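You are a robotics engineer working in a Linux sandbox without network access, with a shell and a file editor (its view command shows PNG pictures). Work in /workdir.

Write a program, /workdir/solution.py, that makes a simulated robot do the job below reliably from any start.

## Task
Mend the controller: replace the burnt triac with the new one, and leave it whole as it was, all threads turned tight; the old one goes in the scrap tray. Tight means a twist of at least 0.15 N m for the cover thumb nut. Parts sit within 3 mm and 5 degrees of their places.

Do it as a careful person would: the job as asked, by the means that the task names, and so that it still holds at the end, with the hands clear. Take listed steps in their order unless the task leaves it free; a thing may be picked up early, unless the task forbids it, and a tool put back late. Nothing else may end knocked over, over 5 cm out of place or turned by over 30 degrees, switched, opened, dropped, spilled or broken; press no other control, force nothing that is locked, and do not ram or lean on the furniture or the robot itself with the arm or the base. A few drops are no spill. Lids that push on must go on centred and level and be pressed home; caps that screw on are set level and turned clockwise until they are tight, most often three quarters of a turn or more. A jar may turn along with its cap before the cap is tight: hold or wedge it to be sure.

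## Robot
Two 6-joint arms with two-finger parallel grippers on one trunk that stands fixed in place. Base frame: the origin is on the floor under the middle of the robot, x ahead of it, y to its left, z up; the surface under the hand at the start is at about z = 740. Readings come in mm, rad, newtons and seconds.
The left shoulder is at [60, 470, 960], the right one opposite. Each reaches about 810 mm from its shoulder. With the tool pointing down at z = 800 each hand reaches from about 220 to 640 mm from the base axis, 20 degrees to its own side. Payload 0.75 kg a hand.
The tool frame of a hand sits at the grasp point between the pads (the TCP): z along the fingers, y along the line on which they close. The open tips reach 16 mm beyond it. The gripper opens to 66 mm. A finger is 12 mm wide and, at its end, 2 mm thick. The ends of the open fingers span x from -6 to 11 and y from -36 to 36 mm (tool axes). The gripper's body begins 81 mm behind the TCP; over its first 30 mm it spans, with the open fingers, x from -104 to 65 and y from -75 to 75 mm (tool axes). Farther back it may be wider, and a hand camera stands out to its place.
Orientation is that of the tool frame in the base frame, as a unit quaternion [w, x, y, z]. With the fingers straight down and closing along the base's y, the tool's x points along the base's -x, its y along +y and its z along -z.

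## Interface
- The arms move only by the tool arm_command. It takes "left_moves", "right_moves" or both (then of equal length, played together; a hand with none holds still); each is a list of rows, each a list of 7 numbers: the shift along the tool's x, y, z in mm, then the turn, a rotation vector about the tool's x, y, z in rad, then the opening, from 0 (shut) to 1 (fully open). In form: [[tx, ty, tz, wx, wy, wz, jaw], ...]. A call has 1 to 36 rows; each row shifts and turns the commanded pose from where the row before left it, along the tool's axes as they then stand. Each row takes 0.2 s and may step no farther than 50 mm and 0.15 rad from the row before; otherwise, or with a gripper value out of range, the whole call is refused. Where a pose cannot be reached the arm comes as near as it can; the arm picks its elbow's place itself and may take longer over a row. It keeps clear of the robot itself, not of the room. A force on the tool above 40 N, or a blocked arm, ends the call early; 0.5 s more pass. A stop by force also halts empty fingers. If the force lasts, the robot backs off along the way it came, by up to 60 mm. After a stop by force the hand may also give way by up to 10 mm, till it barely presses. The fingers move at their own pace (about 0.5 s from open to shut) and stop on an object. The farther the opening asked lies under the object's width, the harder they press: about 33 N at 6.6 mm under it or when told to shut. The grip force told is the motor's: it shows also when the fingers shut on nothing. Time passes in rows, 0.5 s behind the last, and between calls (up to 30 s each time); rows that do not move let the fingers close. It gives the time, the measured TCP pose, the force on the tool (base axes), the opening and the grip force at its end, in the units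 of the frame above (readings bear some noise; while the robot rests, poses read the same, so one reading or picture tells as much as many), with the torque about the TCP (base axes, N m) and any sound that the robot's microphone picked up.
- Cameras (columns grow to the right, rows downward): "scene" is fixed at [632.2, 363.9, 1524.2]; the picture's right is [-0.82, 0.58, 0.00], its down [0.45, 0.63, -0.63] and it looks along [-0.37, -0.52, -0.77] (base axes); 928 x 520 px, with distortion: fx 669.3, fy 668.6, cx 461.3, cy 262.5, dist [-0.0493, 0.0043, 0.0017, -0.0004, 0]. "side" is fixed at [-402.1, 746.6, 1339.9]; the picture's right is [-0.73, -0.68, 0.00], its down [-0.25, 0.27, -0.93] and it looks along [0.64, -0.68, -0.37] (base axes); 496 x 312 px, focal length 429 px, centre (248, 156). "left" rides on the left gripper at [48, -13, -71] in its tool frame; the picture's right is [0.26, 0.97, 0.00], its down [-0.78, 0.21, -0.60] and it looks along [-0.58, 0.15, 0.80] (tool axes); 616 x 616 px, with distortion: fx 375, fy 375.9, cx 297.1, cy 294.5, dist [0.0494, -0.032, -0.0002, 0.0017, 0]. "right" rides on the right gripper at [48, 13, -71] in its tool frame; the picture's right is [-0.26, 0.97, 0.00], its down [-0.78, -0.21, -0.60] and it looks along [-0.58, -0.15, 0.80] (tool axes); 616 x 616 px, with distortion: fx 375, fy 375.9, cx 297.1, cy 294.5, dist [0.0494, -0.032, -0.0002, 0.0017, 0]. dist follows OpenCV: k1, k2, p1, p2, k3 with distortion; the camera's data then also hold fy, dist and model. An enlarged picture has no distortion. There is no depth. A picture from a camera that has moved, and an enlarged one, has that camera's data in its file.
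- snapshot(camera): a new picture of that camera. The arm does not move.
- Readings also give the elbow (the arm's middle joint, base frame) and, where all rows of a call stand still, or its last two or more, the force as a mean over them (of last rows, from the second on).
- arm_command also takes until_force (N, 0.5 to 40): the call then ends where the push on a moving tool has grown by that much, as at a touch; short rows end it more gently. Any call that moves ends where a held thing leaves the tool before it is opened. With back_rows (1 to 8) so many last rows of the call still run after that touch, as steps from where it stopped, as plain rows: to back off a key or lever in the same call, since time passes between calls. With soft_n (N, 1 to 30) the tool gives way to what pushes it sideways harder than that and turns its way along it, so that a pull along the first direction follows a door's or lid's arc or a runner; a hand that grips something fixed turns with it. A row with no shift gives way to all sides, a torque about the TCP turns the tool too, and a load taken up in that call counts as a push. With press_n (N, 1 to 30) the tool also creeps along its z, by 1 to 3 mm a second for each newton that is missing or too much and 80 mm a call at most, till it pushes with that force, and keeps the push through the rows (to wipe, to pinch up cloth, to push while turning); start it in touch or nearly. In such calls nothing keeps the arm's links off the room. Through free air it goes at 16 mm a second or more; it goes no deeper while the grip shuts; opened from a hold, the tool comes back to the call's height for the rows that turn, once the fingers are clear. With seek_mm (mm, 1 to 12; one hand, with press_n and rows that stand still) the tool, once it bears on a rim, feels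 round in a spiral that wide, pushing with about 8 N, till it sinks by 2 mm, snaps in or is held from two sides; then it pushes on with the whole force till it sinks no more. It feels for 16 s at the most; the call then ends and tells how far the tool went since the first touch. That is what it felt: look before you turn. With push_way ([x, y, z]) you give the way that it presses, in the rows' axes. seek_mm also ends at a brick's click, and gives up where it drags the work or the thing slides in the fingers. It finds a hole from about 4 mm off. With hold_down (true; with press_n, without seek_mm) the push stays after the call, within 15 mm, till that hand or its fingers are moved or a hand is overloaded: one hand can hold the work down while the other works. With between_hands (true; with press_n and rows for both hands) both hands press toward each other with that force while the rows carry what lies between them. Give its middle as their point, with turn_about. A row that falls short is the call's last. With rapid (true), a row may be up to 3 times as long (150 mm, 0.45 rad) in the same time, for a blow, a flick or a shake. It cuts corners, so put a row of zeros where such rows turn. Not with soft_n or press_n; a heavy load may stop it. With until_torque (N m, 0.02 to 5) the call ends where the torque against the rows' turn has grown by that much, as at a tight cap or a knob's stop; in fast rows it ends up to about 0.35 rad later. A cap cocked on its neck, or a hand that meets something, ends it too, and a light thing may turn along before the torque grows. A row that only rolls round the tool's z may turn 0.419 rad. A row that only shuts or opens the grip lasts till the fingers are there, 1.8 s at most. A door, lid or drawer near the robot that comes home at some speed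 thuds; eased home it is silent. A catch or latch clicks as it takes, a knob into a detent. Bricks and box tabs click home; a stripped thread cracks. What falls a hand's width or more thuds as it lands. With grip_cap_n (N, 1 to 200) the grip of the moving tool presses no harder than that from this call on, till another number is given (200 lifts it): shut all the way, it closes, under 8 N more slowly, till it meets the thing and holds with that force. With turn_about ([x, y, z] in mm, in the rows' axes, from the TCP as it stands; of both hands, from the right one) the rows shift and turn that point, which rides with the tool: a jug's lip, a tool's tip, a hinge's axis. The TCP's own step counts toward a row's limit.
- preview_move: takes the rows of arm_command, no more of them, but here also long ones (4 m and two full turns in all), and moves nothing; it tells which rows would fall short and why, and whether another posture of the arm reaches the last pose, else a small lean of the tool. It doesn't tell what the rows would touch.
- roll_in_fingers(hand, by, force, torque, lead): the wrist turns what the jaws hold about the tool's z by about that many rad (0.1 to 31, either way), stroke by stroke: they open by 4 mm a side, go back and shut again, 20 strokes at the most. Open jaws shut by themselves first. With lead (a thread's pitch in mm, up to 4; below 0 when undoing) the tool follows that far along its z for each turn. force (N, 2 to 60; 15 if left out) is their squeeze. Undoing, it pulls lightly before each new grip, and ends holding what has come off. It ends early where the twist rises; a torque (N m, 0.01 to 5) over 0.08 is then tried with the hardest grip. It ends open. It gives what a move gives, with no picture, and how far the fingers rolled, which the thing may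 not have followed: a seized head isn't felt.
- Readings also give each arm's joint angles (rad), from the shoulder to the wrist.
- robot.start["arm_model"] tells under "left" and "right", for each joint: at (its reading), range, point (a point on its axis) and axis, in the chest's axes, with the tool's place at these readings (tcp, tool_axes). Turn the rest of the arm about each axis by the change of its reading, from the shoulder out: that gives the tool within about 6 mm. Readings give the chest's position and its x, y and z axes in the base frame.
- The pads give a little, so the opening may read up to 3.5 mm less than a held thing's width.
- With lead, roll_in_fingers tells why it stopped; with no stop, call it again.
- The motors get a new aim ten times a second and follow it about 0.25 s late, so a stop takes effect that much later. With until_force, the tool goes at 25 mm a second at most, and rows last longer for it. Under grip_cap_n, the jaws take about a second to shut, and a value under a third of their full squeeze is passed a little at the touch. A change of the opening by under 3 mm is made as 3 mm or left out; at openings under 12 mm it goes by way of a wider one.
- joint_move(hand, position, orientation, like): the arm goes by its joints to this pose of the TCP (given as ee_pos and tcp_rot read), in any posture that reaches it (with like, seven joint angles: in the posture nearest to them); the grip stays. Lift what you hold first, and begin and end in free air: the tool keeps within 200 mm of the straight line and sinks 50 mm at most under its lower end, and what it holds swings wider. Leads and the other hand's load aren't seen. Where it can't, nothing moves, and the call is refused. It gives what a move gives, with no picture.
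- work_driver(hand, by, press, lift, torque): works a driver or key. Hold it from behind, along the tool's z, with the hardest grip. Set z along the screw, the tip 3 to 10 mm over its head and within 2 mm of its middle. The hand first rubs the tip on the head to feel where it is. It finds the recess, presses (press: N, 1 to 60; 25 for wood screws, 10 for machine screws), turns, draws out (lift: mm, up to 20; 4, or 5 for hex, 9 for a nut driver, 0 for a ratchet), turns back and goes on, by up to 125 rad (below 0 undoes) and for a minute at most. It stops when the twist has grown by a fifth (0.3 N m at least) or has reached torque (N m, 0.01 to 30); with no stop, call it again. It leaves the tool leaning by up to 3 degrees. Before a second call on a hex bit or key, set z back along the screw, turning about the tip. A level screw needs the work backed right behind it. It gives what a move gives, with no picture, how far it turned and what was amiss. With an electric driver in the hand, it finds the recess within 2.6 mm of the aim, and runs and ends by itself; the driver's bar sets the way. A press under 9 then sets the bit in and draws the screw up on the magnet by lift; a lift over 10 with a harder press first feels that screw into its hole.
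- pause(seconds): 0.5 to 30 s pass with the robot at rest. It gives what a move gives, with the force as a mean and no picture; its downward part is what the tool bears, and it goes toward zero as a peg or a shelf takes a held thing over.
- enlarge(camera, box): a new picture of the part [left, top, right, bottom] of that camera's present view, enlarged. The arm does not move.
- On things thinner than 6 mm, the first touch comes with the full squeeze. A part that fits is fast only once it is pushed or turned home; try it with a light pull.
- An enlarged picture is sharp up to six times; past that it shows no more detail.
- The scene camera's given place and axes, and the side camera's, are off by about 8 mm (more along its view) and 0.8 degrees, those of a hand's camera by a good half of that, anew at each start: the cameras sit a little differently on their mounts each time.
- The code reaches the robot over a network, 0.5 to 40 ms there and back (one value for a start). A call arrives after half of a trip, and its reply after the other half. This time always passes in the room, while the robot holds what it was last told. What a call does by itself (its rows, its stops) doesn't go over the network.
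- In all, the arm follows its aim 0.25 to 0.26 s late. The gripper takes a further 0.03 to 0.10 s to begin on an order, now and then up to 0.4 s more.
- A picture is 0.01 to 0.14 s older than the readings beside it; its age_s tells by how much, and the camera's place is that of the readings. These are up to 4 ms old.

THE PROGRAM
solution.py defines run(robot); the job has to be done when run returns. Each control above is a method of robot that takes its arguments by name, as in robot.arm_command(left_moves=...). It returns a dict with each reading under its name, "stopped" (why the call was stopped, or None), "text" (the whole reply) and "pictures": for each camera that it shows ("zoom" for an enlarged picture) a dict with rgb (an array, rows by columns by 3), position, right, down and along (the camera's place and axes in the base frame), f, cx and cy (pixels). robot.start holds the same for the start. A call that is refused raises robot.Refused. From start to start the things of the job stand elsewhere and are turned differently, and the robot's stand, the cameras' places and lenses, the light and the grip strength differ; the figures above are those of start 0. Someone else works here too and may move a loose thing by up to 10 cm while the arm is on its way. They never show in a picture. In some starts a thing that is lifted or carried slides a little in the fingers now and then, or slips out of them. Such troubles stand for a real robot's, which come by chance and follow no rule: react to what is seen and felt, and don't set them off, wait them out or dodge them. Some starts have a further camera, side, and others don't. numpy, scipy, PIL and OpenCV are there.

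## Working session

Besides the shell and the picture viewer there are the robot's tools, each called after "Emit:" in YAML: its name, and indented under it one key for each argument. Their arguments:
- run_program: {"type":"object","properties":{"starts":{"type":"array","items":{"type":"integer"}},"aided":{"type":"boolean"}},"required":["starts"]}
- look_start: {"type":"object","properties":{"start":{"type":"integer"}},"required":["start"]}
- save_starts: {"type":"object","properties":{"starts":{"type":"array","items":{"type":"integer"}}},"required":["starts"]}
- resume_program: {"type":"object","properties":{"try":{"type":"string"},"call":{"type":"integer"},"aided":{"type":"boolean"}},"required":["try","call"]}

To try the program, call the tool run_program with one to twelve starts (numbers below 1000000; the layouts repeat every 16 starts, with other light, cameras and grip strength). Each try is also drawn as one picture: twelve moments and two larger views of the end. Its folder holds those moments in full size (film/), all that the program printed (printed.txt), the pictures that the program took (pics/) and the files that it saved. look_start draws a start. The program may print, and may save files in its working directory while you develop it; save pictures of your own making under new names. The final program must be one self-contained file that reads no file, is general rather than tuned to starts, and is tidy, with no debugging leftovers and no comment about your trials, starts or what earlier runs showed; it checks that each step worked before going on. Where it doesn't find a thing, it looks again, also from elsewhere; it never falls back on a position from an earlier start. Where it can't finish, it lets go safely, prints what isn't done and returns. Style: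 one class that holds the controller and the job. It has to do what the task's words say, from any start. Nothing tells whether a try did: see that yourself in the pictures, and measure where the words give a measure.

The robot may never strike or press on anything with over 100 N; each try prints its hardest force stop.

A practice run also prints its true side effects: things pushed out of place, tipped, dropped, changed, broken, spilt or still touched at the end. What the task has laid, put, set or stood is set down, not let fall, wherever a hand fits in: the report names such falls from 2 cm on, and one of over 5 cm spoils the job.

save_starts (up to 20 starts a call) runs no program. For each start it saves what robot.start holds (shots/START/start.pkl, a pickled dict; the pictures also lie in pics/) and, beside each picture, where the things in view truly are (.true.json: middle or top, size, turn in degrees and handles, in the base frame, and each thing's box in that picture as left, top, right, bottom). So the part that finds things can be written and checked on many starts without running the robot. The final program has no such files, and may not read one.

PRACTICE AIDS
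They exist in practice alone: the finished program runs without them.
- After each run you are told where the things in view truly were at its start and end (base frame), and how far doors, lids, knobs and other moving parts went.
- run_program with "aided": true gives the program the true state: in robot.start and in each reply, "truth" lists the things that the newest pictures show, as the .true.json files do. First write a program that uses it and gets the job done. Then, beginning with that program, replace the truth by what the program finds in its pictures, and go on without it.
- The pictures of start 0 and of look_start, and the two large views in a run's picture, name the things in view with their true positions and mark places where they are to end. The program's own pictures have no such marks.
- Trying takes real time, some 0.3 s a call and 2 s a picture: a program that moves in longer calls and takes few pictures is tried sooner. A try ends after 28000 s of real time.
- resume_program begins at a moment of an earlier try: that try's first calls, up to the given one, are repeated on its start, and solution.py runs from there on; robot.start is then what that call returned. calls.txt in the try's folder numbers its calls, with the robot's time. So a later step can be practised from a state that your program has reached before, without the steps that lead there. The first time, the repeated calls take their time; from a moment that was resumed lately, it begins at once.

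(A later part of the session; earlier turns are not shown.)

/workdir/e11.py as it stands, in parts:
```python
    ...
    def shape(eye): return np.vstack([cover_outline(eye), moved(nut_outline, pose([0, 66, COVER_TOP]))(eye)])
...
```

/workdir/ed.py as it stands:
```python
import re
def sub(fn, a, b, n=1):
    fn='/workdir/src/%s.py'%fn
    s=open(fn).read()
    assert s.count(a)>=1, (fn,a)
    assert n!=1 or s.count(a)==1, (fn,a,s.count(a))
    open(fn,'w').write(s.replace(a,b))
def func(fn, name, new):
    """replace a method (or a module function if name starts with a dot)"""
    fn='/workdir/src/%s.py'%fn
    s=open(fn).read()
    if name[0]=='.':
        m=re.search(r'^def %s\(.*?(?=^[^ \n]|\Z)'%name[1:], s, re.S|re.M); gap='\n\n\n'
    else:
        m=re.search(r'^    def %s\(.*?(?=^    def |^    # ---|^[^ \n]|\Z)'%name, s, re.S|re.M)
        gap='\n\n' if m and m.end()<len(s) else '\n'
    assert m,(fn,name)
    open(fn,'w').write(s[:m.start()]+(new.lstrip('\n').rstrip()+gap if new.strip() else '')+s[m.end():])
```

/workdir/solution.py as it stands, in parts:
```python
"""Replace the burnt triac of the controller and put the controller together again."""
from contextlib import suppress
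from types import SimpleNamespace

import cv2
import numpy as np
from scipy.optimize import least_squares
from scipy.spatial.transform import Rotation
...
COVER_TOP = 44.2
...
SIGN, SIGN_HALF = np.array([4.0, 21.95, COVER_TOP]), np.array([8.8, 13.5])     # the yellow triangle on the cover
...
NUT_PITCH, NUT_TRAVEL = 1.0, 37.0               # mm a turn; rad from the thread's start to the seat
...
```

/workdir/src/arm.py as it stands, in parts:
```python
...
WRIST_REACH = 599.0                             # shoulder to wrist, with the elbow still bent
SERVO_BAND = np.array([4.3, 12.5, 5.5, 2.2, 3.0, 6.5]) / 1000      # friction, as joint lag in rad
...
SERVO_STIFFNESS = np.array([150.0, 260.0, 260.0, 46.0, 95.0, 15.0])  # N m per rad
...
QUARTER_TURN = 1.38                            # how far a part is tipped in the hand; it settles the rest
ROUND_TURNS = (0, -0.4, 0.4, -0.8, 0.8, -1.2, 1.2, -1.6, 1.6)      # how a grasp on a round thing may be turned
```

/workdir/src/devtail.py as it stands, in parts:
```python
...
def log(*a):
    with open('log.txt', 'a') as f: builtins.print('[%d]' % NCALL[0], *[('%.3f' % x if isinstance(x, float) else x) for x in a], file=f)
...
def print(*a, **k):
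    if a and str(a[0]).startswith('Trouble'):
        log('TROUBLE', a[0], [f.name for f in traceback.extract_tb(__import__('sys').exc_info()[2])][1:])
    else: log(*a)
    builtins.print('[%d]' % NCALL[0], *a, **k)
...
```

```bash
cd /workdir; python3 - <<'EOF'
import re
s=open('runs/069_start163/log.txt').read(); s=re.sub(r'\n(?!\[\d)',' ',s)
for l in s.split('\n'):
    m=re.match(r'\[(\d+)\]',l)
    if m and (541<int(m[1])<580) and 'spot' not in l: print(re.sub(r'\s+',' ',l)[:230])
EOF
sed -n 548,556p runs/069_start163/calls.txt | cut -c1-400; cat src/devtail.py | head -70
```

```text
[544] hold right nut 0.901 0.845 [-0.55 0.03 0.1 0.07 0.2 -0. ]
[545] controller 0.986 0.681 [-0.28 3.88 0.92 -0.13 -0.16 0.19]
[547] hold right nut 0.901 0.845 [-0.02 -0.01 0.03 0. -0.09 0. ]
[548] controller 0.968 0.672 [-0.05 -1.67 -1.26 -0.09 -0.13 0.01]
[551] lined up [ 0.32 0.48 11.74 -0.36 0.28 0.01] [ 0.57 0.03 13.26]
[552] !! stopped in row 3 (right hand): the force on the tool passed its limit at 40 []
[552] touch [-0.56 -0.08 6.98 0.07 0.45 -0.27]
[553] stroke 3.672 33.328 [ 0.12 -0.08 0.09] 22.100
[557] comes off -0.215 0.948 [-3.05 -1.82 1.26]
[562] sight right nut 0.893 1.000 [-0.67 -2.54 0.83 0.13 0.02 0. ]
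[569] stroke 5.682 27.646 [0.07 0.06 0.1 ] 22.100
[572] sight right nut 0.857 1.000 [ 1.39 -0.06 0.98 0.08 0.07 -0. ]
[575] stroke 5.688 21.958 [0.17 0.15 0. ] 22.100
[578] sight right nut 0.821 1.000 [ 0.07 -0.04 0.69 0.08 0.05 -0. ]
548 613.7 s snapshot
549 614.7 s arm_command
550 615.6 s arm_command
551 616.6 s arm_command
552 617.6 s arm_command
553 620.2 s arm_command
554 620.2 s snapshot
555 621.5 s arm_command
556 622.6 s arm_command


import pickle, base64, traceback, copy, time as _time
np.set_printoptions(precision=2, suppress=True, linewidth=200)
NCALL = [0]
def log(*a):
    with open('log.txt', 'a') as f: builtins.print('[%d]' % NCALL[0], *[('%.3f' % x if isinstance(x, float) else x) for x in a], file=f)
_call = Mender.call
def _counted(self, name, **kw):
    NCALL[0] += 1
    try:
        r = _call(self, name, **kw)
    except self.robot.Refused:
        NCALL[0] -= 1; raise
    snd = [l for l in r.get('text', '').split('\n') if 'sound' in l.lower() or 'hear' in l.lower()]
    if snd or r.get('stopped'): log('!!', (r.get('stopped') or '')[:75], snd)
    for t in r.get('truth') or []:
        TRUTH.setdefault(t['name'], []).append(t)
    return r
TRUTH = {}
Mender.call = _counted
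_look = Mender.look
def _logged_look(self, arm, *a, **k):
    v = _look(self, arm, *a, **k)
    NV[0] += 1
    pickle.dump(dict(n=NCALL[0], side=arm.side, pose=v.pose, tool=v.tool, told=v.told, mount=arm.mount, opening=v.opening, box=self.box, mat=self.mat, level=self.level, held=arm.held and arm.held.name, hold=getattr(arm, 'hold', None), poses={t.name: t.pose for t in self.things}), open('views.pkl', 'ab'))
    return v
NV = [0]
Mender.look = _logged_look
def checkpoint(m, name):
    d = {k: v for k, v in m.__dict__.items() if k not in ('robot', 'reply', 'troubles') and not callable(v)}
    for s in ('left', 'right'):
        d[s] = copy.copy(d[s]); L = d[s].lens; d[s].lens = SimpleNamespace(f=L.f, c=L.c, dist=L.dist, size=L.size)
    things = d.pop('things')
    for k in ('cover', 'knob', 'nuts', 'old', 'new', 'tray'): d.pop(k)
    d['state'] = [{k: v for k, v in t.__dict__.items() if k not in ('shape', 'colour', 'half', 'seat', 'turns', 'rests')} for t in things]
    for s in ('left', 'right'): d[s].held = d[s].held and [t.name for t in things].index(d[s].held.name) + 1
    pickle.dump((NCALL[0], d), open('ck_%s.pkl' % name, 'wb')); log('CHECKPOINT', name, 't', m.reply['time_s'])
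def restore(robot, blob):
    m = Mender.__new__(Mender); NCALL[0], d = pickle.loads(base64.b64decode(blob)); m.__dict__.update(d); m.robot = robot; m.reply = robot.start
    for a in (m.left, m.right): a.spin = np.sign(a.axes[5] @ a.tool[:3, 2])
    m.troubles = (RuntimeError, ValueError, cv2.error, robot.Refused); m.make_things(); m.heard = ''; m.margin = 0.0; m.__dict__.setdefault('place', m.box); m.__dict__.setdefault('lookouts', [(330, -90), (390, -60), (290, -10), (390, -170), (290, -200), (350, 30)])
    for t, s in zip(m.things, m.__dict__.pop('state', [])): t.__dict__.update(s)
    for a in (m.left, m.right): a.held = m.things[a.held - 1] if a.held else None
    return m
def show(m, arm, tag=''):
    T = m.tool(arm)
    log(tag, arm.side[0], 'p', T[:3, 3], 'rot', np.degrees(rotvec(T[:3, :3] @ DOWN)), 'F', arm.force, 'M', arm.moment, 'w', arm.opening, m.reply.get(arm.side + '_grip_force'), m.reply['stopped'] or '', m.reply.get('sound', ''))
def torques(m, arm, tag=''):
    qa = arm.q.copy()
    for _ in range(8):
        qa = qa + np.linalg.solve(jacobian(arm, qa), pose_gap(chain(arm, qa)[0], arm.aim))
    F = np.array(m.reply.get(arm.side + '_mean force', arm.force))
    tau = jacobian(arm, arm.q).T @ np.r_[F / 1000, arm.moment]
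    log(tag, 'lag', (arm.q - qa - sag(arm, arm.q)) * 1000, 'tau', tau, 'F', F)
def truth(m, *names):
    for t in m.reply.get('truth') or []:
        if any(n in t['name'] for n in names): log('   T', t['name'], t.get('centre'), t.get('yaw'), t.get('tilt'))
_attempt = Mender.attempt
import builtins
def print(*a, **k):
    if a and str(a[0]).startswith('Trouble'):
        log('TROUBLE', a[0], [f.name for f in traceback.extract_tb(__import__('sys').exc_info()[2])][1:])
    else: log(*a)
    builtins.print('[%d]' % NCALL[0], *a, **k)
def state(m):
    r = m.call('snapshot', camera='scene')
    if r.get('truth'): log('TRUTH', [(t['name'][:14], [int(v) for v in t['centre']], int(t['yaw']), t['tilt']) for t in r['truth'] if 'centre' in t and not any(w in t['name'] for w in ('leaflet', 'shirt')) and 200 < t['centre'][0] < 560 and abs(t['centre'][1]) < 380])
```

```bash
cd /workdir; python3 final.py; cp solution.py final_v070.py; grep -n "log(\|LOG\|traceback\|truth\|open(\|pickle" solution.py | grep -v "np.log"; grep -n "#" solution.py | cut -c1-170; python3 -m pyflakes solution.py 2>&1 | head; python3 -m pycodestyle --max-line-length=120 solution.py 2>&1 | head -20
```

```text
unused in is_brass {'light'}
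unused in is_blue {'light'}
unused in is_orange {'light'}
undefined set()
no attr set()
long []
2022 lines
11:# ---------------------------------------------------------------- geometry
76:# ---------------------------------------------------------------- pictures
161:# An outline is an array with a row for each edge point: its place, the edge's
162:# direction, a direction into the surface that the edge bounds, and the tone:
163:# the mix of colour channels that is higher on that surface than beside it.
300:# ---------------------------------------------------------------- the things, in mm
301:# Frames are upright. The controller's: origin on the mat under its middle, x from its
302:# labelled front to its back, y along it and away from the knob's end.
308:SIGN, SIGN_HALF = np.array([4.0, 21.95, COVER_TOP]), np.array([8.8, 13.5])     # the yellow triangle on the cover
315:STROKE = 5.7                                   # rad that the wrist can roll
316:NUT_PITCH, NUT_TRAVEL = 1.0, 37.0               # mm a turn; rad from the thread's start to the seat
317:TIGHT, TARGET_TWIST = 0.15, 0.27               # N m
319:BOARD_THICK = 11.0                             # the mat's height over the table
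320:STRIPS = ((62.0, -114.8), (62.0, -214.6))      # middles, in the mat's frame
323:TRIAC_HALF = np.array([8.0, 15.0, 11.5])       # across its plates, along it, and up to its lettered top
325:TIP = 16.0                                     # fingertips, along the tool's z
326:TIPS = np.array([3.6, 0.0, TIP])               # the point between them
633:# ---------------------------------------------------------------- arm model
636:WRIST_REACH = 599.0                             # shoulder to wrist, with the elbow still bent
637:SERVO_BAND = np.array([4.3, 12.5, 5.5, 2.2, 3.0, 6.5]) / 1000      # friction, as joint lag in rad
639:SERVO_STIFFNESS = np.array([150.0, 260.0, 260.0, 46.0, 95.0, 15.0])  # N m per rad
817:# The tool's pose in the frame of the part that it holds.
825:QUARTER_TURN = 1.38                            # how far a part is tipped in the hand; it settles the rest
826:ROUND_TURNS = (0, -0.4, 0.4, -0.8, 0.8, -1.2, 1.2, -1.6, 1.6)      # how a grasp on a round thing may be turned
834:        self.level = 751.0          # height of the mat, until it is measured
835:        self.box = None             # the controller's pose
836:        self.margin = 0.0           # how far off that pose may be
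837:        self.home = None            # where it stood
838:        self.place = None           # where it is worked on
859:    # ------------------------------------------------------------ moving
994:    # ------------------------------------------------------------ keeping clear
1052:    # ------------------------------------------------------------ looking
1217:    # ------------------------------------------------------------ finding things
1306:    # ------------------------------------------------------------ taking and putting
1388:    # ------------------------------------------------------------ choosing grasps and places
1476:    # ------------------------------------------------------------ handling parts
1568:    # ------------------------------------------------------------ the housing
1632:    # ------------------------------------------------------------ the nuts
1804:    # ------------------------------------------------------------ the steps
1908:    # ------------------------------------------------------------ the job
1970:                    self.left.servo[:], self.right.servo[:] = servos      # a touch spoils what is learnt of friction
python3.13: No module named pyflakes
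python3.13: No module named pycodestyle
```

```bash
cd /workdir; cat > e41.py <<'EOF'
from ed import *
sub('head','''"""Replace the burnt triac of the controller and put the controller together again."""''',
'''"""Replace the burnt triac of the controller and put the controller together again.

Things are found by fitting their outlines to the pictures of the hand cameras. The right hand works
the knob, the nuts and the cover, the left hand the triacs; each holds the housing while the other pulls.
Every step checks its result. After a trouble the hands are freed, whatever has gone astray is found
again, and the step is tried anew.
"""''')
sub('shapes',"SIGN, SIGN_HALF = np.array([4.0, 21.95, COVER_TOP]), np.array([8.8, 13.5])     # the yellow triangle on the cover",
 "SIGN = np.array([4.0, 21.95, COVER_TOP])       # the yellow triangle on the cover\nSIGN_HALF = np.array([8.8, 13.5])")
sub('shapes',"NUT_PITCH, NUT_TRAVEL = 1.0, 37.0               # mm","NUT_PITCH, NUT_TRAVEL = 1.0, 37.0              # mm")
sub('arm',"WRIST_REACH = 599.0                             # shoulder","WRIST_REACH = 599.0                                                    # shoulder")
sub('arm',"/ 1000      # friction","/ 1000     # friction".replace('     #','      #'),0)
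EOF
python3 e41.py; python3 - <<'EOF'
import re
p='/workdir/src/arm.py'; s=open(p).read()
out=[]
for l in s.split('\n'):
    m=re.match(r'^((?:WRIST_REACH|SERVO_BAND|SERVO_STIFFNESS|QUARTER_TURN|ROUND_TURNS) = .*?)\s+(# .*)$',l)
    out.append(m[1].ljust(71)+m[2] if m else l)
s='\n'.join(out).replace("0.6)\n\n\nQUARTER_TURN","0.6)\n\nQUARTER_TURN")
open(p,'w').write(s)
EOF
python3 final.py; sed -n 1,16p solution.py; sed -n 305,335p solution.py; sed -n 638,648p solution.py; sed -n 820,850p solution.py; python3 - <<'EOF'
import re
s=open('/workdir/solution.py').read()
print([ (s[:m.start()].count('\n')) for m in re.finditer(r'\n\n\n\n',s)], [s[:m.start()].count('\n') for m in re.finditer(r'\n\n\n    ',s)], [k for k,l in enumerate(s.split('\n')) if l!=l.rstrip()], s.count('\nclass '), repr(s[-60:]))
EOF
diff <(python3 -c "
import ast;print(ast.dump(ast.parse(open('final_v070.py').read()),indent=0))") <(python3 -c "
import ast;print(ast.dump(ast.parse(open('solution.py').read()),indent=0))") | wc -l
```

```text
unused in is_brass {'light'}
unused in is_blue {'light'}
unused in is_orange {'light'}
undefined set()
no attr set()
long [831]
2028 lines
"""Replace the burnt triac of the controller and put the controller together again.

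Things are found by fitting their outlines to the pictures of the hand cameras. The right hand works
the knob, the nuts and the cover, the left hand the triacs; each holds the housing while the other pulls.
Every step checks its result. After a trouble the hands are freed, whatever has gone astray is found
again, and the step is tried anew.
"""
from contextlib import suppress
from types import SimpleNamespace

import cv2
import numpy as np
from scipy.optimize import least_squares
from scipy.spatial.transform import Rotation



# ---------------------------------------------------------------- the things, in mm
# Frames are upright. The controller's: origin on the mat under its middle, x from its
# labelled front to its back, y along it and away from the knob's end.

COVER_TOP = 44.2
COVER_HALF = (29.0, 78.0)
COVER_THICK = 9.5
COVER_MIDDLE = COVER_TOP - COVER_THICK / 2
SIGN = np.array([4.0, 21.95, COVER_TOP])       # the yellow triangle on the cover
SIGN_HALF = np.array([8.8, 13.5])
STUDS = (-66.0, 66.0)
STUD_TOP = 51.8
SHAFT, SHAFT_TOP = -26.0, 60.0
RIM_TOP = 35.5
SOCKET, SOCKET_TOP, SEAT = 30.0, 14.0, 9.5
KNOB_MIDDLE = 55.4
STROKE = 5.7                                   # rad that the wrist can roll
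NUT_PITCH, NUT_TRAVEL = 1.0, 37.0              # mm a turn; rad from the thread's start to the seat
TIGHT, TARGET_TWIST = 0.15, 0.27               # N m
MAT_HALF, MAT_MIDDLE = (104.8, 274.5), (-44.8, 0.0, 0.0)
BOARD_THICK = 11.0                             # the mat's height over the table
STRIPS = ((62.0, -114.8), (62.0, -214.6))      # middles, in the mat's frame
STRIP_TOP = 12.0
COVER_REST = (60.0, -170.0, STRIP_TOP + COVER_THICK / 2)
TRIAC_HALF = np.array([8.0, 15.0, 11.5])       # across its plates, along it, and up to its lettered top
TRAY_HALF, TRAY_FLOOR = np.array([50.0, 40.0, 9.0]), 4.0
TIP = 16.0                                     # fingertips, along the tool's z
TIPS = np.array([3.6, 0.0, TIP])               # the point between them
FULL_OPENING = 66.0



# ---------------------------------------------------------------- arm model

DOWN = np.diag([-1.0, 1.0, -1.0])
WRIST_REACH = 599.0                                                    # shoulder to wrist, with the elbow still bent
SERVO_BAND = np.array([4.3, 12.5, 5.5, 2.2, 3.0, 6.5]) / 1000          # friction, as joint lag in rad
SERVO_SCATTER = np.array([1.0, 2.0, 2.0, 1.0, 1.2, 2.5]) / 1000
SERVO_STIFFNESS = np.array([150.0, 260.0, 260.0, 46.0, 95.0, 15.0])    # N m per rad


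    """Tool pose with the fingers down, turned by yaw, then leaned by a rotation vector."""
    return pose(p, rot(lean) @ rot(UP * yaw) @ DOWN)


# The tool's pose in the frame of the part that it holds.
KNOB_PULL = tips_at(-3.4 * UP, -np.pi / 2, 0.4, 3)
KNOB_GRASP = tips_at(-2.5 * UP, np.pi / 2)
NUT_GRASP = tips_at(-2.5 * UP, np.pi / 2, 0, 1)
COVER_GRASP = tips_at(-2.4 * UP, np.pi / 2)
TRIAC_GRASP = tips_at(2 * UP, np.pi / 2, 0.6)

QUARTER_TURN = 1.38                                                    # how far a part is tipped in the hand; it settles the rest
ROUND_TURNS = (0, -0.4, 0.4, -0.8, 0.8, -1.2, 1.2, -1.6, 1.6)          # how a grasp on a round thing may be turned
class Mender:
    """Replaces the controller's triac."""

    def __init__(self, robot):
        self.robot = robot
        self.left, self.right = (make_arm(side, robot.start) for side in ('left', 'right'))
        self.troubles = (RuntimeError, ValueError, cv2.error, robot.Refused)
        self.level = 751.0          # height of the mat, until it is measured
        self.box = None             # the controller's pose
        self.margin = 0.0           # how far off that pose may be
        self.home = None            # where it stood
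        self.place = None           # where it is worked on
        self.mat = None
        self.lookouts = [(330, -90), (390, -60), (290, -10), (390, -170), (290, -200), (350, 30)]
        self.heard = ''
        self.make_things()

    def make_things(self):
[] [] [] 1 "s whole again.')\n\n\ndef run(robot):\n    Mender(robot).mend()\n"
30
```

```bash
cd /workdir; python3 - <<'EOF'
import re
p='/workdir/src/arm.py'; s=open(p).read()
s=s[:s.index('QUARTER_TURN = ')]+'''# How far a part is tipped in the hand (it settles the rest), and how a grasp on a round thing may be turned.
QUARTER_TURN = 1.38
ROUND_TURNS = (0, -0.4, 0.4, -0.8, 0.8, -1.2, 1.2, -1.6, 1.6)


'''
open(p,'w').write(s)
EOF
python3 final.py; cp solution.py final_v070.py; sed -n 824,842p solution.py; grep -n -B3 -A2 "# -----" solution.py | head -120 | cut -c1-110; python3 -c "import solution"; md5sum solution.py
```

```text
unused in is_brass {'light'}
unused in is_blue {'light'}
unused in is_orange {'light'}
undefined set()
no attr set()
long []
2031 lines
# The tool's pose in the frame of the part that it holds.
KNOB_PULL = tips_at(-3.4 * UP, -np.pi / 2, 0.4, 3)
KNOB_GRASP = tips_at(-2.5 * UP, np.pi / 2)
NUT_GRASP = tips_at(-2.5 * UP, np.pi / 2, 0, 1)
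COVER_GRASP = tips_at(-2.4 * UP, np.pi / 2)
TRIAC_GRASP = tips_at(2 * UP, np.pi / 2, 0.6)

# How far a part is tipped in the hand (it settles the rest), and how a grasp on a round thing may be turned.
QUARTER_TURN = 1.38
ROUND_TURNS = (0, -0.4, 0.4, -0.8, 0.8, -1.2, 1.2, -1.6, 1.6)


class Mender:
    """Replaces the controller's triac."""

    def __init__(self, robot):
        self.robot = robot
        self.left, self.right = (make_arm(side, robot.start) for side in ('left', 'right'))
        self.troubles = (RuntimeError, ValueError, cv2.error, robot.Refused)
14-from scipy.spatial.transform import Rotation
15-
16-
17:# ---------------------------------------------------------------- geometry
18-
19-UP = np.array([0.0, 0.0, 1.0])
--
79-    return pose(T[:3, 3], Rotation.from_matrix(T[:3, :3]).as_matrix())
80-
81-
82:# ---------------------------------------------------------------- pictures
83-
84-def make_view(picture):
--
303-    return x, [(g.sum() / max(m[4].sum(), 1), m[4].mean()) for g, m in zip(good, matches)]
304-
305-
306:# ---------------------------------------------------------------- the things, in mm
307-# Frames are upright. The controller's: origin on the mat under its middle, x from its
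308-# labelled front to its back, y along it and away from the knob's end.
--
637-    return np.array([x, y]), min(w, h), max(w, h), np.radians(angle) + (np.pi / 2 if w > h else 0)
638-
639-
640:# ---------------------------------------------------------------- arm model
641-
642-DOWN = np.diag([-1.0, 1.0, -1.0])
--
865-        self.tray = make_thing('tray', tray_outline, TRAY_HALF, is_orange, None, 2)
866-        self.things = [self.cover, self.knob, *self.nuts, self.old, self.new, self.tray]
867-
868:    # ------------------------------------------------------------ moving
869-
870-    def call(self, name, **arguments):
--
1000-        self.play(arm, [arm.aim] * 2, press_n=10, seek_mm=3, push_way=[float(v) for v in -self.tool(arm)[
1001-        self.lose_aim(arm)
1002-
1003:    # ------------------------------------------------------------ keeping clear
1004-
1005-    def obstacles(self, but=()):
--
1058-    def withdraw(self, arm):
1059-        self.travel(arm, tool_at([330, 230 if arm is self.left else -270, self.level + 220]))
1060-
1061:    # ------------------------------------------------------------ looking
1062-
1063-    def look(self, arm, around=None, width=None):
--
1223-                                  ((-60, 30, 0), 120, -0.2, (-0.1, -0.4, 0))], True)
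1224-        self.home = self.box
1225-
1226:    # ------------------------------------------------------------ finding things
1227-
1228-    def see_controller(self, arm, near, ignore=0.0):
--
1312-            raise RuntimeError('the %s is not to be found' % thing.name)
1313-        self.note_pose(thing, max(sightings, key=lambda found: found.fit * min(found.seen, whole)).pose)
1314-
1315:    # ------------------------------------------------------------ taking and putting
1316-
1317-    def close_on(self, arm, goal, width, above=20.0):
--
1394-        self.let_go(arm, 2 * half_height(thing, goal) + 18)
1395-        thing.pose[2, 3] = goal[2, 3] - half_height(thing, goal) + half_height(thing, thing.pose)
1396-
1397:    # ------------------------------------------------------------ choosing grasps and places
1398-
1399-    def feasible(self, arm, thing, tool, grasp):
--
1482-                self.search(arm, thing, goal[:3, 3])
1483-        raise RuntimeError('the %s does not stand up' % thing.name)
1484-
1485:    # ------------------------------------------------------------ handling parts
1486-
1487-    def park(self, arm):
--
1574-            self.relax(arm)
1575-        raise RuntimeError('the %s does not snap in' % thing.name)
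1576-
1577:    # ------------------------------------------------------------ the housing
1578-
1579-    def hold_housing(self, y, lean):
--
1638-            self.look_over()
1639-        self.slide(self.place, 22)
1640-
1641:    # ------------------------------------------------------------ the nuts
1642-
1643-    def nut_pose(self, nut):
--
1810-            wanted = max(wanted - 0.01, TIGHT + 0.03)
1811-        raise RuntimeError('the %s does not stay tight' % nut.name)
1812-
1813:    # ------------------------------------------------------------ the steps
1814-
1815-    def find_parts(self):
--
1914-        for arm in (self.right, self.left):
1915-            self.withdraw(arm)
1916-
1917:    # ------------------------------------------------------------ the job
1918-
1919-    def free_hands(self):
8c5012487d64fe7923cbfed712a63edb  solution.py
```

Emit:
run_program:
  starts: [304,305,306,307,308,309,310,311,312,313,314,315]

```text
start 304: the program ran to its end; ended at 1064 s after 883 calls; force stops 0; side effects: none; picture: runs/070_start304/film.png
truly, at the start (base frame, mm): cream cover middle [444.0, -97.0, 790.0], turned -90.0 degrees; triac middle [312.0, 59.0, 759.0], turned 140.0 degrees; cover thumb nut middle [444.0, -31.0, 801.0], turned -90.0 degrees; cover thumb nut middle [444.0, -163.0, 801.0], turned -90.0 degrees; black controller knob middle [444.0, -123.0, 807.0], turned -90.0 degrees; scrap tray top [412.0, 108.0, 755.0], turned -8.0 degrees; scrap tray middle [412.0, 108.0, 760.0], turned -8.0 degrees; green project board middle [399.0, -97.0, 751.0], turned -90.0 degrees; controller housing middle [444.0, -97.0, 781.0], turned -90.0 degrees
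truly, at the end (base frame, mm): cream cover middle [441.0, -101.0, 790.0], turned -90.0 degrees; triac middle [440.0, -71.0, 772.0], turned -90.0 degrees; cover thumb nut middle [440.0, -35.0, 801.0], turned -35.0 degrees; cover thumb nut middle [440.0, -167.0, 801.0], turned 20.0 degrees; black controller knob middle [440.0, -127.0, 807.0], turned -89.0 degrees; burnt triac middle [411.0, 107.0, 766.0], turned -97.0 degrees; scrap tray top [412.0, 108.0, 755.0], turned -8.0 degrees; scrap tray middle [412.0, 108.0, 760.0], turned -8.0 degrees; controller housing middle [440.0, -101.0, 781.0], turned -90.0 degrees; green project board middle [400.0, -96.0, 751.0], turned -90.0 degrees; controller leaflet middle [648.0, -118.0, 873.0], turned -90.0 degrees; blue t-shirt middle [603.0, 434.0, 786.0], its own corners (two of the hem, then the upper outer ends) [[561.0, 336.0, 742.0], [579.0, 368.0, 741.0], [642.0, 337.0, 770.0], [629.0, 338.0, 744.0]], the middle of its top edge [624.0, 493.0, 819.0], 12% lying open
Trouble: the right nut sits askew in the fingers.
The triac is replaced, and the controller is whole again.

start 305: the program ran to its end; ended at 1021 s after 821 calls; force stops 0; side effects: none; picture: runs/070_start305/film.png
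truly, at the start (base frame, mm): cream cover middle [494.0, -97.0, 790.0], turned -90.0 degrees; triac middle [372.0, 55.0, 759.0], turned 120.0 degrees; cover thumb nut middle [494.0, -31.0, 801.0], turned -90.0 degrees; cover thumb nut middle [494.0, -163.0, 801.0], turned -90.0 degrees; black controller knob middle [494.0, -123.0, 807.0], turned -90.0 degrees; scrap tray top [454.0, 115.0, 755.0], turned 86.0 degrees; scrap tray middle [454.0, 115.0, 760.0], turned 86.0 degrees; green project board middle [449.0, -97.0, 751.0], turned -90.0 degrees; controller housing middle [494.0, -97.0, 781.0], turned -90.0 degrees
truly, at the end (base frame, mm): cream cover middle [484.0, -92.0, 790.0], turned -88.0 degrees; triac middle [483.0, -63.0, 772.0], turned -88.0 degrees; cover thumb nut middle [482.0, -27.0, 801.0], turned -41.0 degrees; cover thumb nut middle [486.0, -159.0, 801.0], turned -34.0 degrees; black controller knob middle [485.0, -119.0, 807.0], turned -88.0 degrees; burnt triac middle [454.0, 118.0, 766.0], turned -95.0 degrees; scrap tray top [455.0, 115.0, 755.0], turned 86.0 degrees; scrap tray middle [455.0, 115.0, 760.0], turned 86.0 degrees; green project board middle [450.0, -96.0, 751.0], turned -90.0 degrees; controller housing middle [484.0, -93.0, 781.0], turned -88.0 degrees; blue t-shirt middle [653.0, 434.0, 786.0], its own corners (two of the hem, then the upper outer ends) [[611.0, 336.0, 742.0], [629.0, 368.0, 741.0], [692.0, 337.0, 770.0], [679.0, 338.0, 744.0]], the middle of its top edge [674.0, 493.0, 819.0], 12% lying open
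Trouble: the cover has slipped out of the fingers.
The triac is replaced, and the controller is whole again.

start 306: the program ran to its end; ended at 1034 s after 852 calls; force stops 0; side effects: none; picture: runs/070_start306/film.png
truly, at the start (base frame, mm): cream cover middle [444.0, -47.0, 790.0], turned -90.0 degrees; triac middle [292.0, 87.0, 759.0], turned -49.0 degrees; cover thumb nut middle [444.0, 19.0, 801.0], turned -90.0 degrees; cover thumb nut middle [444.0, -113.0, 801.0], turned -90.0 degrees; black controller knob middle [444.0, -73.0, 807.0], turned -90.0 degrees; scrap tray top [449.0, 158.0, 755.0], turned -90.0 degrees; controller housing middle [444.0, -47.0, 781.0], turned -90.0 degrees; green project board middle [399.0, -47.0, 751.0], turned -90.0 degrees; scrap tray middle [449.0, 158.0, 760.0], turned -90.0 degrees; controller leaflet middle [705.0, -39.0, 873.0], turned -81.0 degrees
truly, at the end (base frame, mm): cream cover middle [445.0, -49.0, 790.0], turned -90.0 degrees; triac middle [444.0, -20.0, 772.0], turned -90.0 degrees; cover thumb nut middle [444.0, 16.0, 801.0], turned -134.0 degrees; cover thumb nut middle [444.0, -116.0, 801.0], turned -71.0 degrees; black controller knob middle [444.0, -76.0, 807.0], turned -90.0 degrees; burnt triac middle [448.0, 161.0, 766.0], turned -90.0 degrees; scrap tray top [449.0, 158.0, 755.0], turned -90.0 degrees; scrap tray middle [449.0, 158.0, 760.0], turned -90.0 degrees; controller housing middle [444.0, -50.0, 781.0], turned -90.0 degrees; green project board middle [400.0, -46.0, 751.0], turned -90.0 degrees; blue t-shirt middle [603.0, 485.0, 786.0], its own corners (two of the hem, then the upper outer ends) [[560.0, 387.0, 742.0], [578.0, 418.0, 741.0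], [642.0, 388.0, 770.0], [628.0, 389.0, 744.0]], the middle of its top edge [624.0, 543.0, 819.0], 12% lying open
Trouble: the right hand closed to 0 mm on a thing of 24 mm.
Trouble: the right nut is not where it was.
The triac is replaced, and the controller is whole again.

start 307: the program ran to its end; ended at 945 s after 790 calls; force stops 0; side effects: none; picture: runs/070_start307/film.png
truly, at the start (base frame, mm): cream cover middle [444.0, -97.0, 790.0], turned -90.0 degrees; triac middle [303.0, 65.0, 759.0], turned 28.0 degrees; cover thumb nut middle [444.0, -31.0, 801.0], turned -90.0 degrees; cover thumb nut middle [444.0, -163.0, 801.0], turned -90.0 degrees; black controller knob middle [444.0, -123.0, 807.0], turned -90.0 degrees; scrap tray top [449.0, 108.0, 755.0], turned -90.0 degrees; controller housing middle [444.0, -97.0, 781.0], turned -90.0 degrees; green project board middle [399.0, -97.0, 751.0], turned -90.0 degrees; scrap tray middle [449.0, 108.0, 760.0], turned -90.0 degrees; controller leaflet middle [697.0, -98.0, 873.0], turned -95.0 degrees
truly, at the end (base frame, mm): cream cover middle [444.0, -99.0, 790.0], turned -90.0 degrees; triac middle [443.0, -70.0, 772.0], turned -90.0 degrees; cover thumb nut middle [443.0, -34.0, 801.0], turned -71.0 degrees; cover thumb nut middle [443.0, -166.0, 801.0], turned -85.0 degrees; black controller knob middle [443.0, -126.0, 807.0], turned -90.0 degrees; burnt triac middle [448.0, 107.0, 766.0], turned -91.0 degrees; scrap tray top [449.0, 108.0, 755.0], turned -90.0 degrees; scrap tray middle [449.0, 108.0, 760.0], turned -90.0 degrees; controller housing middle [443.0, -100.0, 781.0], turned -90.0 degrees; green project board middle [400.0, -96.0, 751.0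], turned -90.0 degrees; blue t-shirt middle [603.0, 434.0, 786.0], its own corners (two of the hem, then the upper outer ends) [[561.0, 336.0, 742.0], [579.0, 368.0, 741.0], [642.0, 337.0, 770.0], [629.0, 338.0, 744.0]], the middle of its top edge [624.0, 493.0, 819.0], 12% lying open; controller leaflet middle [697.0, -98.0, 873.0], turned -95.0 degrees
The triac is replaced, and the controller is whole again.

start 308: the program ran to its end; ended at 964 s after 789 calls; force stops 0; side effects: none; picture: runs/070_start308/film.png
truly, at the start (base frame, mm): cream cover middle [444.0, -97.0, 790.0], turned -90.0 degrees; triac middle [333.0, 64.0, 759.0], turned 139.0 degrees; cover thumb nut middle [444.0, -31.0, 801.0], turned -90.0 degrees; cover thumb nut middle [444.0, -163.0, 801.0], turned -90.0 degrees; black controller knob middle [444.0, -123.0, 807.0], turned -90.0 degrees; scrap tray top [493.0, 51.0, 755.0], turned -171.0 degrees; scrap tray middle [493.0, 51.0, 760.0], turned -171.0 degrees; controller housing middle [444.0, -97.0, 781.0], turned -90.0 degrees; green project board middle [399.0, -97.0, 751.0], turned -90.0 degrees; controller leaflet middle [705.0, -77.0, 873.0], turned -87.0 degrees
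truly, at the end (base frame, mm): cream cover middle [444.0, -98.0, 790.0], turned -90.0 degrees; triac middle [444.0, -69.0, 772.0], turned -90.0 degrees; cover thumb nut middle [444.0, -33.0, 801.0], turned -72.0 degrees; cover thumb nut middle [444.0, -165.0, 801.0], turned -39.0 degrees; black controller knob middle [444.0, -125.0, 807.0], turned -90.0 degrees; burnt triac middle [493.0, 50.0, 766.0], turned -93.0 degrees; scrap tray top [493.0, 51.0, 755.0], turned -171.0 degrees; controller housing middle [444.0, -99.0, 781.0], turned -90.0 degrees; green project board middle [400.0, -96.0, 751.0], turned -90.0 degrees; scrap tray middle [493.0, 51.0, 760.0], turned -171.0 degrees; blue t-shirt middle [603.0, 435.0, 786.0], its own corners (two of the hem, then the upper outer ends) [[560.0, 337.0, 742.0], [578.0, 368.0, 741.0], [642.0, 338.0, 770.0], [628.0, 339.0, 744.0]], the middle of its top edge [624.0, 493.0, 819.0], 12% lying open; controller leaflet middle [705.0, -77.0, 873.0], turned -87.0 degrees
The triac is replaced, and the controller is whole again.

start 309: the program ran to its end; ended at 978 s after 793 calls; force stops 0; side effects: none; picture: runs/070_start309/film.png
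truly, at the start (base frame, mm): cream cover middle [444.0, -47.0, 790.0], turned -90.0 degrees; triac middle [336.0, 100.0, 759.0], turned -79.0 degrees; cover thumb nut middle [444.0, 19.0, 801.0], turned -90.0 degrees; cover thumb nut middle [444.0, -113.0, 801.0], turned -90.0 degrees; black controller knob middle [444.0, -73.0, 807.0], turned -90.0 degrees; scrap tray top [427.0, 127.0, 755.0], turned -170.0 degrees; controller housing middle [444.0, -47.0, 781.0], turned -90.0 degrees; green project board middle [399.0, -47.0, 751.0], turned -90.0 degrees; scrap tray middle [427.0, 127.0, 760.0], turned -170.0 degrees; controller leaflet middle [735.0, -54.0, 873.0], turned -78.0 degrees
truly, at the end (base frame, mm): cream cover middle [440.0, -46.0, 790.0], turned -89.0 degrees; triac middle [439.0, -17.0, 772.0], turned -90.0 degrees; cover thumb nut middle [439.0, 19.0, 801.0], turned -36.0 degrees; cover thumb nut middle [440.0, -113.0, 801.0], turned -45.0 degrees; black controller knob middle [440.0, -73.0, 807.0], turned -90.0 degrees; burnt triac middle [427.0, 127.0, 766.0], turned -90.0 degrees; scrap tray top [427.0, 127.0, 755.0], turned -170.0 degrees; scrap tray middle [427.0, 127.0, 760.0], turned -170.0 degrees; controller housing middle [440.0, -47.0, 781.0], turned -90.0 degrees; green project board middle [400.0, -47.0, 751.0], turned -90.0 degrees; blue t-shirt middle [603.0, 485.0, 786.0], its own corners (two of the hem, then the upper outer ends) [[560.0, 387.0, 742.0], [578.0, 418.0, 741.0], [642.0, 388.0, 770.0], [628.0, 389.0, 744.0]], the middle of its top edge [624.0, 543.0, 819.0], 12% lying open
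Trouble: the left nut is not where it was.
The triac is replaced, and the controller is whole again.

start 310: the program ran to its end; ended at 1008 s after 807 calls; force stops 0; side effects: none; picture: runs/070_start310/film.png
truly, at the start (base frame, mm): cream cover middle [394.0, -47.0, 790.0], turned -90.0 degrees; triac middle [307.0, 161.0, 759.0], turned 17.0 degrees; cover thumb nut middle [394.0, 19.0, 801.0], turned -90.0 degrees; cover thumb nut middle [394.0, -113.0, 801.0], turned -90.0 degrees; black controller knob middle [394.0, -73.0, 807.0], turned -90.0 degrees; scrap tray top [407.0, 110.0, 755.0], turned 165.0 degrees; scrap tray middle [407.0, 110.0, 760.0], turned 165.0 degrees; controller housing middle [394.0, -47.0, 781.0], turned -90.0 degrees; controller leaflet middle [594.0, -51.0, 873.0], turned -88.0 degrees; green project board middle [349.0, -47.0, 751.0], turned -90.0 degrees
truly, at the end (base frame, mm): cream cover middle [396.0, -46.0, 790.0], turned -90.0 degrees; triac middle [396.0, -16.0, 772.0], turned -90.0 degrees; cover thumb nut middle [396.0, 20.0, 801.0], turned -43.0 degrees; cover thumb nut middle [396.0, -112.0, 801.0], turned -45.0 degrees; black controller knob middle [396.0, -72.0, 807.0], turned -90.0 degrees; burnt triac middle [407.0, 109.0, 766.0], turned -89.0 degrees; scrap tray top [407.0, 110.0, 755.0], turned 165.0 degrees; scrap tray middle [407.0, 110.0, 760.0], turned 165.0 degrees; controller housing middle [396.0, -46.0, 781.0], turned -90.0 degrees; green project board middle [349.0, -46.0, 751.0], turned -90.0 degrees; controller leaflet middle [594.0, -51.0, 873.0], turned -88.0 degrees; blue t-shirt middle [553.0, 485.0, 786.0], its own corners (two of the hem, then the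 upper outer ends) [[510.0, 387.0, 742.0], [528.0, 418.0, 741.0], [592.0, 388.0, 770.0], [578.0, 389.0, 744.0]], the middle of its top edge [574.0, 543.0, 819.0], 12% lying open
Trouble: the right nut is not where it was.
The triac is replaced, and the controller is whole again.

start 311: the program ran to its end; ended at 942 s after 781 calls; force stops 0; side effects: none; picture: runs/070_start311/film.png
truly, at the start (base frame, mm): cream cover middle [444.0, -47.0, 790.0], turned -90.0 degrees; triac middle [292.0, 121.0, 759.0], turned -110.0 degrees; cover thumb nut middle [444.0, 19.0, 801.0], turned -90.0 degrees; cover thumb nut middle [444.0, -113.0, 801.0], turned -90.0 degrees; black controller knob middle [444.0, -73.0, 807.0], turned -90.0 degrees; scrap tray top [478.0, 117.0, 755.0], turned 125.0 degrees; controller housing middle [444.0, -47.0, 781.0], turned -90.0 degrees; green project board middle [399.0, -47.0, 751.0], turned -90.0 degrees; scrap tray middle [478.0, 117.0, 760.0], turned 125.0 degrees; controller leaflet middle [668.0, -35.0, 873.0], turned -92.0 degrees
truly, at the end (base frame, mm): cream cover middle [441.0, -45.0, 790.0], turned -90.0 degrees; triac middle [440.0, -16.0, 772.0], turned -90.0 degrees; cover thumb nut middle [440.0, 20.0, 801.0], turned -53.0 degrees; cover thumb nut middle [441.0, -112.0, 801.0], turned -31.0 degrees; black controller knob middle [440.0, -72.0, 807.0], turned -90.0 degrees; burnt triac middle [478.0, 117.0, 766.0], turned -88.0 degrees; scrap tray top [478.0, 117.0, 755.0], turned 125.0 degrees; scrap tray middle [478.0, 117.0, 760.0], turned 125.0 degrees; controller housing middle [440.0, -46.0, 781.0], turned -90.0 degrees; green project board middle [400.0, -46.0, 751.0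], turned -90.0 degrees; blue t-shirt middle [603.0, 484.0, 786.0], its own corners (two of the hem, then the upper outer ends) [[561.0, 386.0, 742.0], [579.0, 418.0, 741.0], [642.0, 387.0, 770.0], [629.0, 388.0, 744.0]], the middle of its top edge [624.0, 543.0, 819.0], 12% lying open; controller leaflet middle [668.0, -35.0, 873.0], turned -92.0 degrees
The triac is replaced, and the controller is whole again.

start 312: the program ran to its end; ended at 1017 s after 852 calls; force stops 0; side effects: none; picture: runs/070_start312/film.png
truly, at the start (base frame, mm): cream cover middle [444.0, -97.0, 790.0], turned -90.0 degrees; triac middle [301.0, 94.0, 759.0], turned -178.0 degrees; cover thumb nut middle [444.0, -31.0, 801.0], turned -90.0 degrees; cover thumb nut middle [444.0, -163.0, 801.0], turned -90.0 degrees; black controller knob middle [444.0, -123.0, 807.0], turned -90.0 degrees; scrap tray top [407.0, 101.0, 755.0], turned 23.0 degrees; scrap tray middle [407.0, 101.0, 760.0], turned 23.0 degrees; controller housing middle [444.0, -97.0, 781.0], turned -90.0 degrees; green project board middle [399.0, -97.0, 751.0], turned -90.0 degrees; controller leaflet middle [722.0, -103.0, 873.0], turned -91.0 degrees
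truly, at the end (base frame, mm): cream cover middle [444.0, -98.0, 790.0], turned -90.0 degrees; triac middle [444.0, -68.0, 772.0], turned -90.0 degrees; cover thumb nut middle [444.0, -32.0, 801.0], turned -51.0 degrees; cover thumb nut middle [444.0, -164.0, 801.0], turned -38.0 degrees; black controller knob middle [444.0, -124.0, 807.0], turned -79.0 degrees; burnt triac middle [409.0, 101.0, 766.0], turned -86.0 degrees; scrap tray top [407.0, 101.0, 755.0], turned 23.0 degrees; scrap tray middle [407.0, 101.0, 760.0], turned 23.0 degrees; green project board middle [400.0, -96.0, 751.0], turned -90.0 degrees; controller housing middle [444.0, -98.0, 781.0], turned -90.0 degrees; blue t-shirt middle [603.0, 435.0, 786.0], its own corners (two of the hem, then the upper outer ends) [[560.0, 337.0, 742.0], [578.0, 368.0, 741.0], [642.0, 338.0, 770.0], [628.0, 339.0, 744.0]], the middle of its top edge [624.0, 493.0, 819.0], 12% lying open; controller leaflet middle [722.0, -103.0, 873.0], turned -91.0 degrees
Trouble: the left nut has shifted in the fingers.
The triac is replaced, and the controller is whole again.

start 313: the program ran to its end; ended at 910 s after 741 calls; force stops 0; side effects: none; picture: runs/070_start313/film.png
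truly, at the start (base frame, mm): cream cover middle [444.0, -97.0, 790.0], turned -90.0 degrees; triac middle [309.0, 38.0, 759.0], turned -66.0 degrees; cover thumb nut middle [444.0, -31.0, 801.0], turned -90.0 degrees; cover thumb nut middle [444.0, -163.0, 801.0], turned -90.0 degrees; black controller knob middle [444.0, -123.0, 807.0], turned -90.0 degrees; scrap tray top [394.0, 75.0, 755.0], turned -13.0 degrees; scrap tray middle [394.0, 75.0, 760.0], turned -13.0 degrees; controller housing middle [444.0, -97.0, 781.0], turned -90.0 degrees; green project board middle [399.0, -97.0, 751.0], turned -90.0 degrees; controller leaflet middle [727.0, -96.0, 873.0], turned -91.0 degrees
truly, at the end (base frame, mm): cream cover middle [440.0, -99.0, 790.0], turned -89.0 degrees; triac middle [440.0, -70.0, 772.0], turned -90.0 degrees; cover thumb nut middle [439.0, -34.0, 801.0], turned -39.0 degrees; cover thumb nut middle [440.0, -166.0, 801.0], turned -41.0 degrees; black controller knob middle [440.0, -126.0, 807.0], turned -89.0 degrees; burnt triac middle [394.0, 74.0, 766.0], turned -93.0 degrees; scrap tray top [394.0, 75.0, 755.0], turned -13.0 degrees; scrap tray middle [394.0, 75.0, 760.0], turned -13.0 degrees; controller housing middle [440.0, -100.0, 781.0], turned -89.0 degrees; green project board middle [400.0, -96.0, 751.0], turned -90.0 degrees; blue t-shirt middle [603.0, 434.0, 786.0], its own corners (two of the hem, then the upper outer ends) [[561.0, 336.0, 742.0], [579.0, 368.0, 741.0], [642.0, 337.0, 770.0], [629.0, 338.0, 744.0]], the middle of its top edge [624.0, 493.0, 819.0], 12% lying open
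The triac is replaced, and the controller is whole again.

start 314: the program ran to its end; ended at 1007 s after 820 calls; force stops 0; side effects: none; picture: runs/070_start314/film.png
truly, at the start (base frame, mm): cream cover middle [444.0, -97.0, 790.0], turned -90.0 degrees; triac middle [354.0, 81.0, 759.0], turned 124.0 degrees; cover thumb nut middle [444.0, -31.0, 801.0], turned -90.0 degrees; cover thumb nut middle [444.0, -163.0, 801.0], turned -90.0 degrees; black controller knob middle [444.0, -123.0, 807.0], turned -90.0 degrees; scrap tray top [449.0, 108.0, 755.0], turned -90.0 degrees; controller housing middle [444.0, -97.0, 781.0], turned -90.0 degrees; green project board middle [399.0, -97.0, 751.0], turned -90.0 degrees; scrap tray middle [449.0, 108.0, 760.0], turned -90.0 degrees; controller leaflet middle [711.0, -108.0, 873.0], turned -84.0 degrees
truly, at the end (base frame, mm): cream cover middle [444.0, -99.0, 790.0], turned -90.0 degrees; triac middle [444.0, -69.0, 772.0], turned -90.0 degrees; cover thumb nut middle [444.0, -33.0, 801.0], turned -60.0 degrees; cover thumb nut middle [444.0, -165.0, 801.0], turned -38.0 degrees; black controller knob middle [444.0, -125.0, 807.0], turned -90.0 degrees; burnt triac middle [450.0, 108.0, 766.0], turned -91.0 degrees; scrap tray top [450.0, 108.0, 755.0], turned -90.0 degrees; scrap tray middle [450.0, 108.0, 760.0], turned -90.0 degrees; controller housing middle [444.0, -99.0, 781.0], turned -90.0 degrees; green project board middle [401.0, -96.0, 751.0], turned -90.0 degrees; blue t-shirt middle [603.0, 434.0, 786.0], its own corners (two of the hem, then the upper outer ends) [[561.0, 336.0, 742.0], [579.0, 368.0, 741.0], [642.0, 337.0, 770.0], [629.0, 338.0, 744.0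]], the middle of its top edge [624.0, 493.0, 819.0], 12% lying open; controller leaflet middle [711.0, -108.0, 873.0], turned -84.0 degrees
Trouble: the new triac is not where it was.
The triac is replaced, and the controller is whole again.

start 315: the program ran to its end; ended at 983 s after 803 calls; force stops 0; side effects: none; picture: runs/070_start315/film.png
truly, at the start (base frame, mm): cream cover middle [444.0, -47.0, 790.0], turned -90.0 degrees; triac middle [307.0, 110.0, 759.0], turned -100.0 degrees; cover thumb nut middle [444.0, 19.0, 801.0], turned -90.0 degrees; cover thumb nut middle [444.0, -113.0, 801.0], turned -90.0 degrees; black controller knob middle [444.0, -73.0, 807.0], turned -90.0 degrees; scrap tray top [449.0, 158.0, 755.0], turned -90.0 degrees; scrap tray middle [449.0, 158.0, 760.0], turned -90.0 degrees; controller housing middle [444.0, -47.0, 781.0], turned -90.0 degrees; green project board middle [399.0, -47.0, 751.0], turned -90.0 degrees; controller leaflet middle [691.0, -39.0, 873.0], turned -80.0 degrees
truly, at the end (base frame, mm): cream cover middle [441.0, -47.0, 790.0], turned -89.0 degrees; triac middle [441.0, -17.0, 772.0], turned -89.0 degrees; cover thumb nut middle [441.0, 19.0, 801.0], turned -37.0 degrees; cover thumb nut middle [442.0, -113.0, 801.0], turned -42.0 degrees; black controller knob middle [442.0, -73.0, 807.0], turned -97.0 degrees; burnt triac middle [449.0, 157.0, 766.0], turned -93.0 degrees; scrap tray top [449.0, 158.0, 755.0], turned -90.0 degrees; scrap tray middle [449.0, 158.0, 760.0], turned -90.0 degrees; controller housing middle [442.0, -47.0, 781.0], turned -89.0 degrees; green project board middle [399.0, -47.0, 751.0], turned -90.0 degrees; blue t-shirt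 middle [603.0, 484.0, 786.0], its own corners (two of the hem, then the upper outer ends) [[561.0, 386.0, 742.0], [579.0, 418.0, 741.0], [642.0, 387.0, 770.0], [629.0, 388.0, 744.0]], the middle of its top edge [624.0, 543.0, 819.0], 12% lying open; controller leaflet middle [691.0, -39.0, 873.0], turned -80.0 degrees
Trouble: the knob has slipped out of the fingers.
The triac is replaced, and the controller is whole again.
```

```bash
cd /workdir; ls runs/070_start304/film; python3 - <<'EOF'
import cv2,glob,numpy as np
ims=[]
for r in sorted(glob.glob('runs/070_start*')):
    f=sorted(glob.glob(r+'/film/*'))
    f=[x for x in f if x.endswith('.png') or x.endswith('.jpg')]
    im=cv2.imread(f[-1]); h,w=im.shape[:2]
    im=im[int(h*.28):, int(w*.22):int(w*.75)]
    im=cv2.resize(im,(440,int(440*im.shape[0]/im.shape[1])),interpolation=cv2.INTER_AREA)
    cv2.putText(im,r[-3:]+' '+f[-1].split('/')[-1],(4,16),0,0.5,(0,255,255),1); ims.append(im)
H=max(i.shape[0] for i in ims); ims=[cv2.copyMakeBorder(i,0,H-i.shape[0],0,0,0) for i in ims]
cv2.imwrite('view/end070.png',np.vstack([np.hstack(ims[k:k+4]) for k in (0,4,8)]))
EOF
```

```text
00_0s.png
01_35s.png
02_85s.png
03_123s.png
04_169s.png
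05_239s.png
06_377s.png
07_520s.png
08_641s.png
09_754s.png
10_931s.png
11_1064s.png
```

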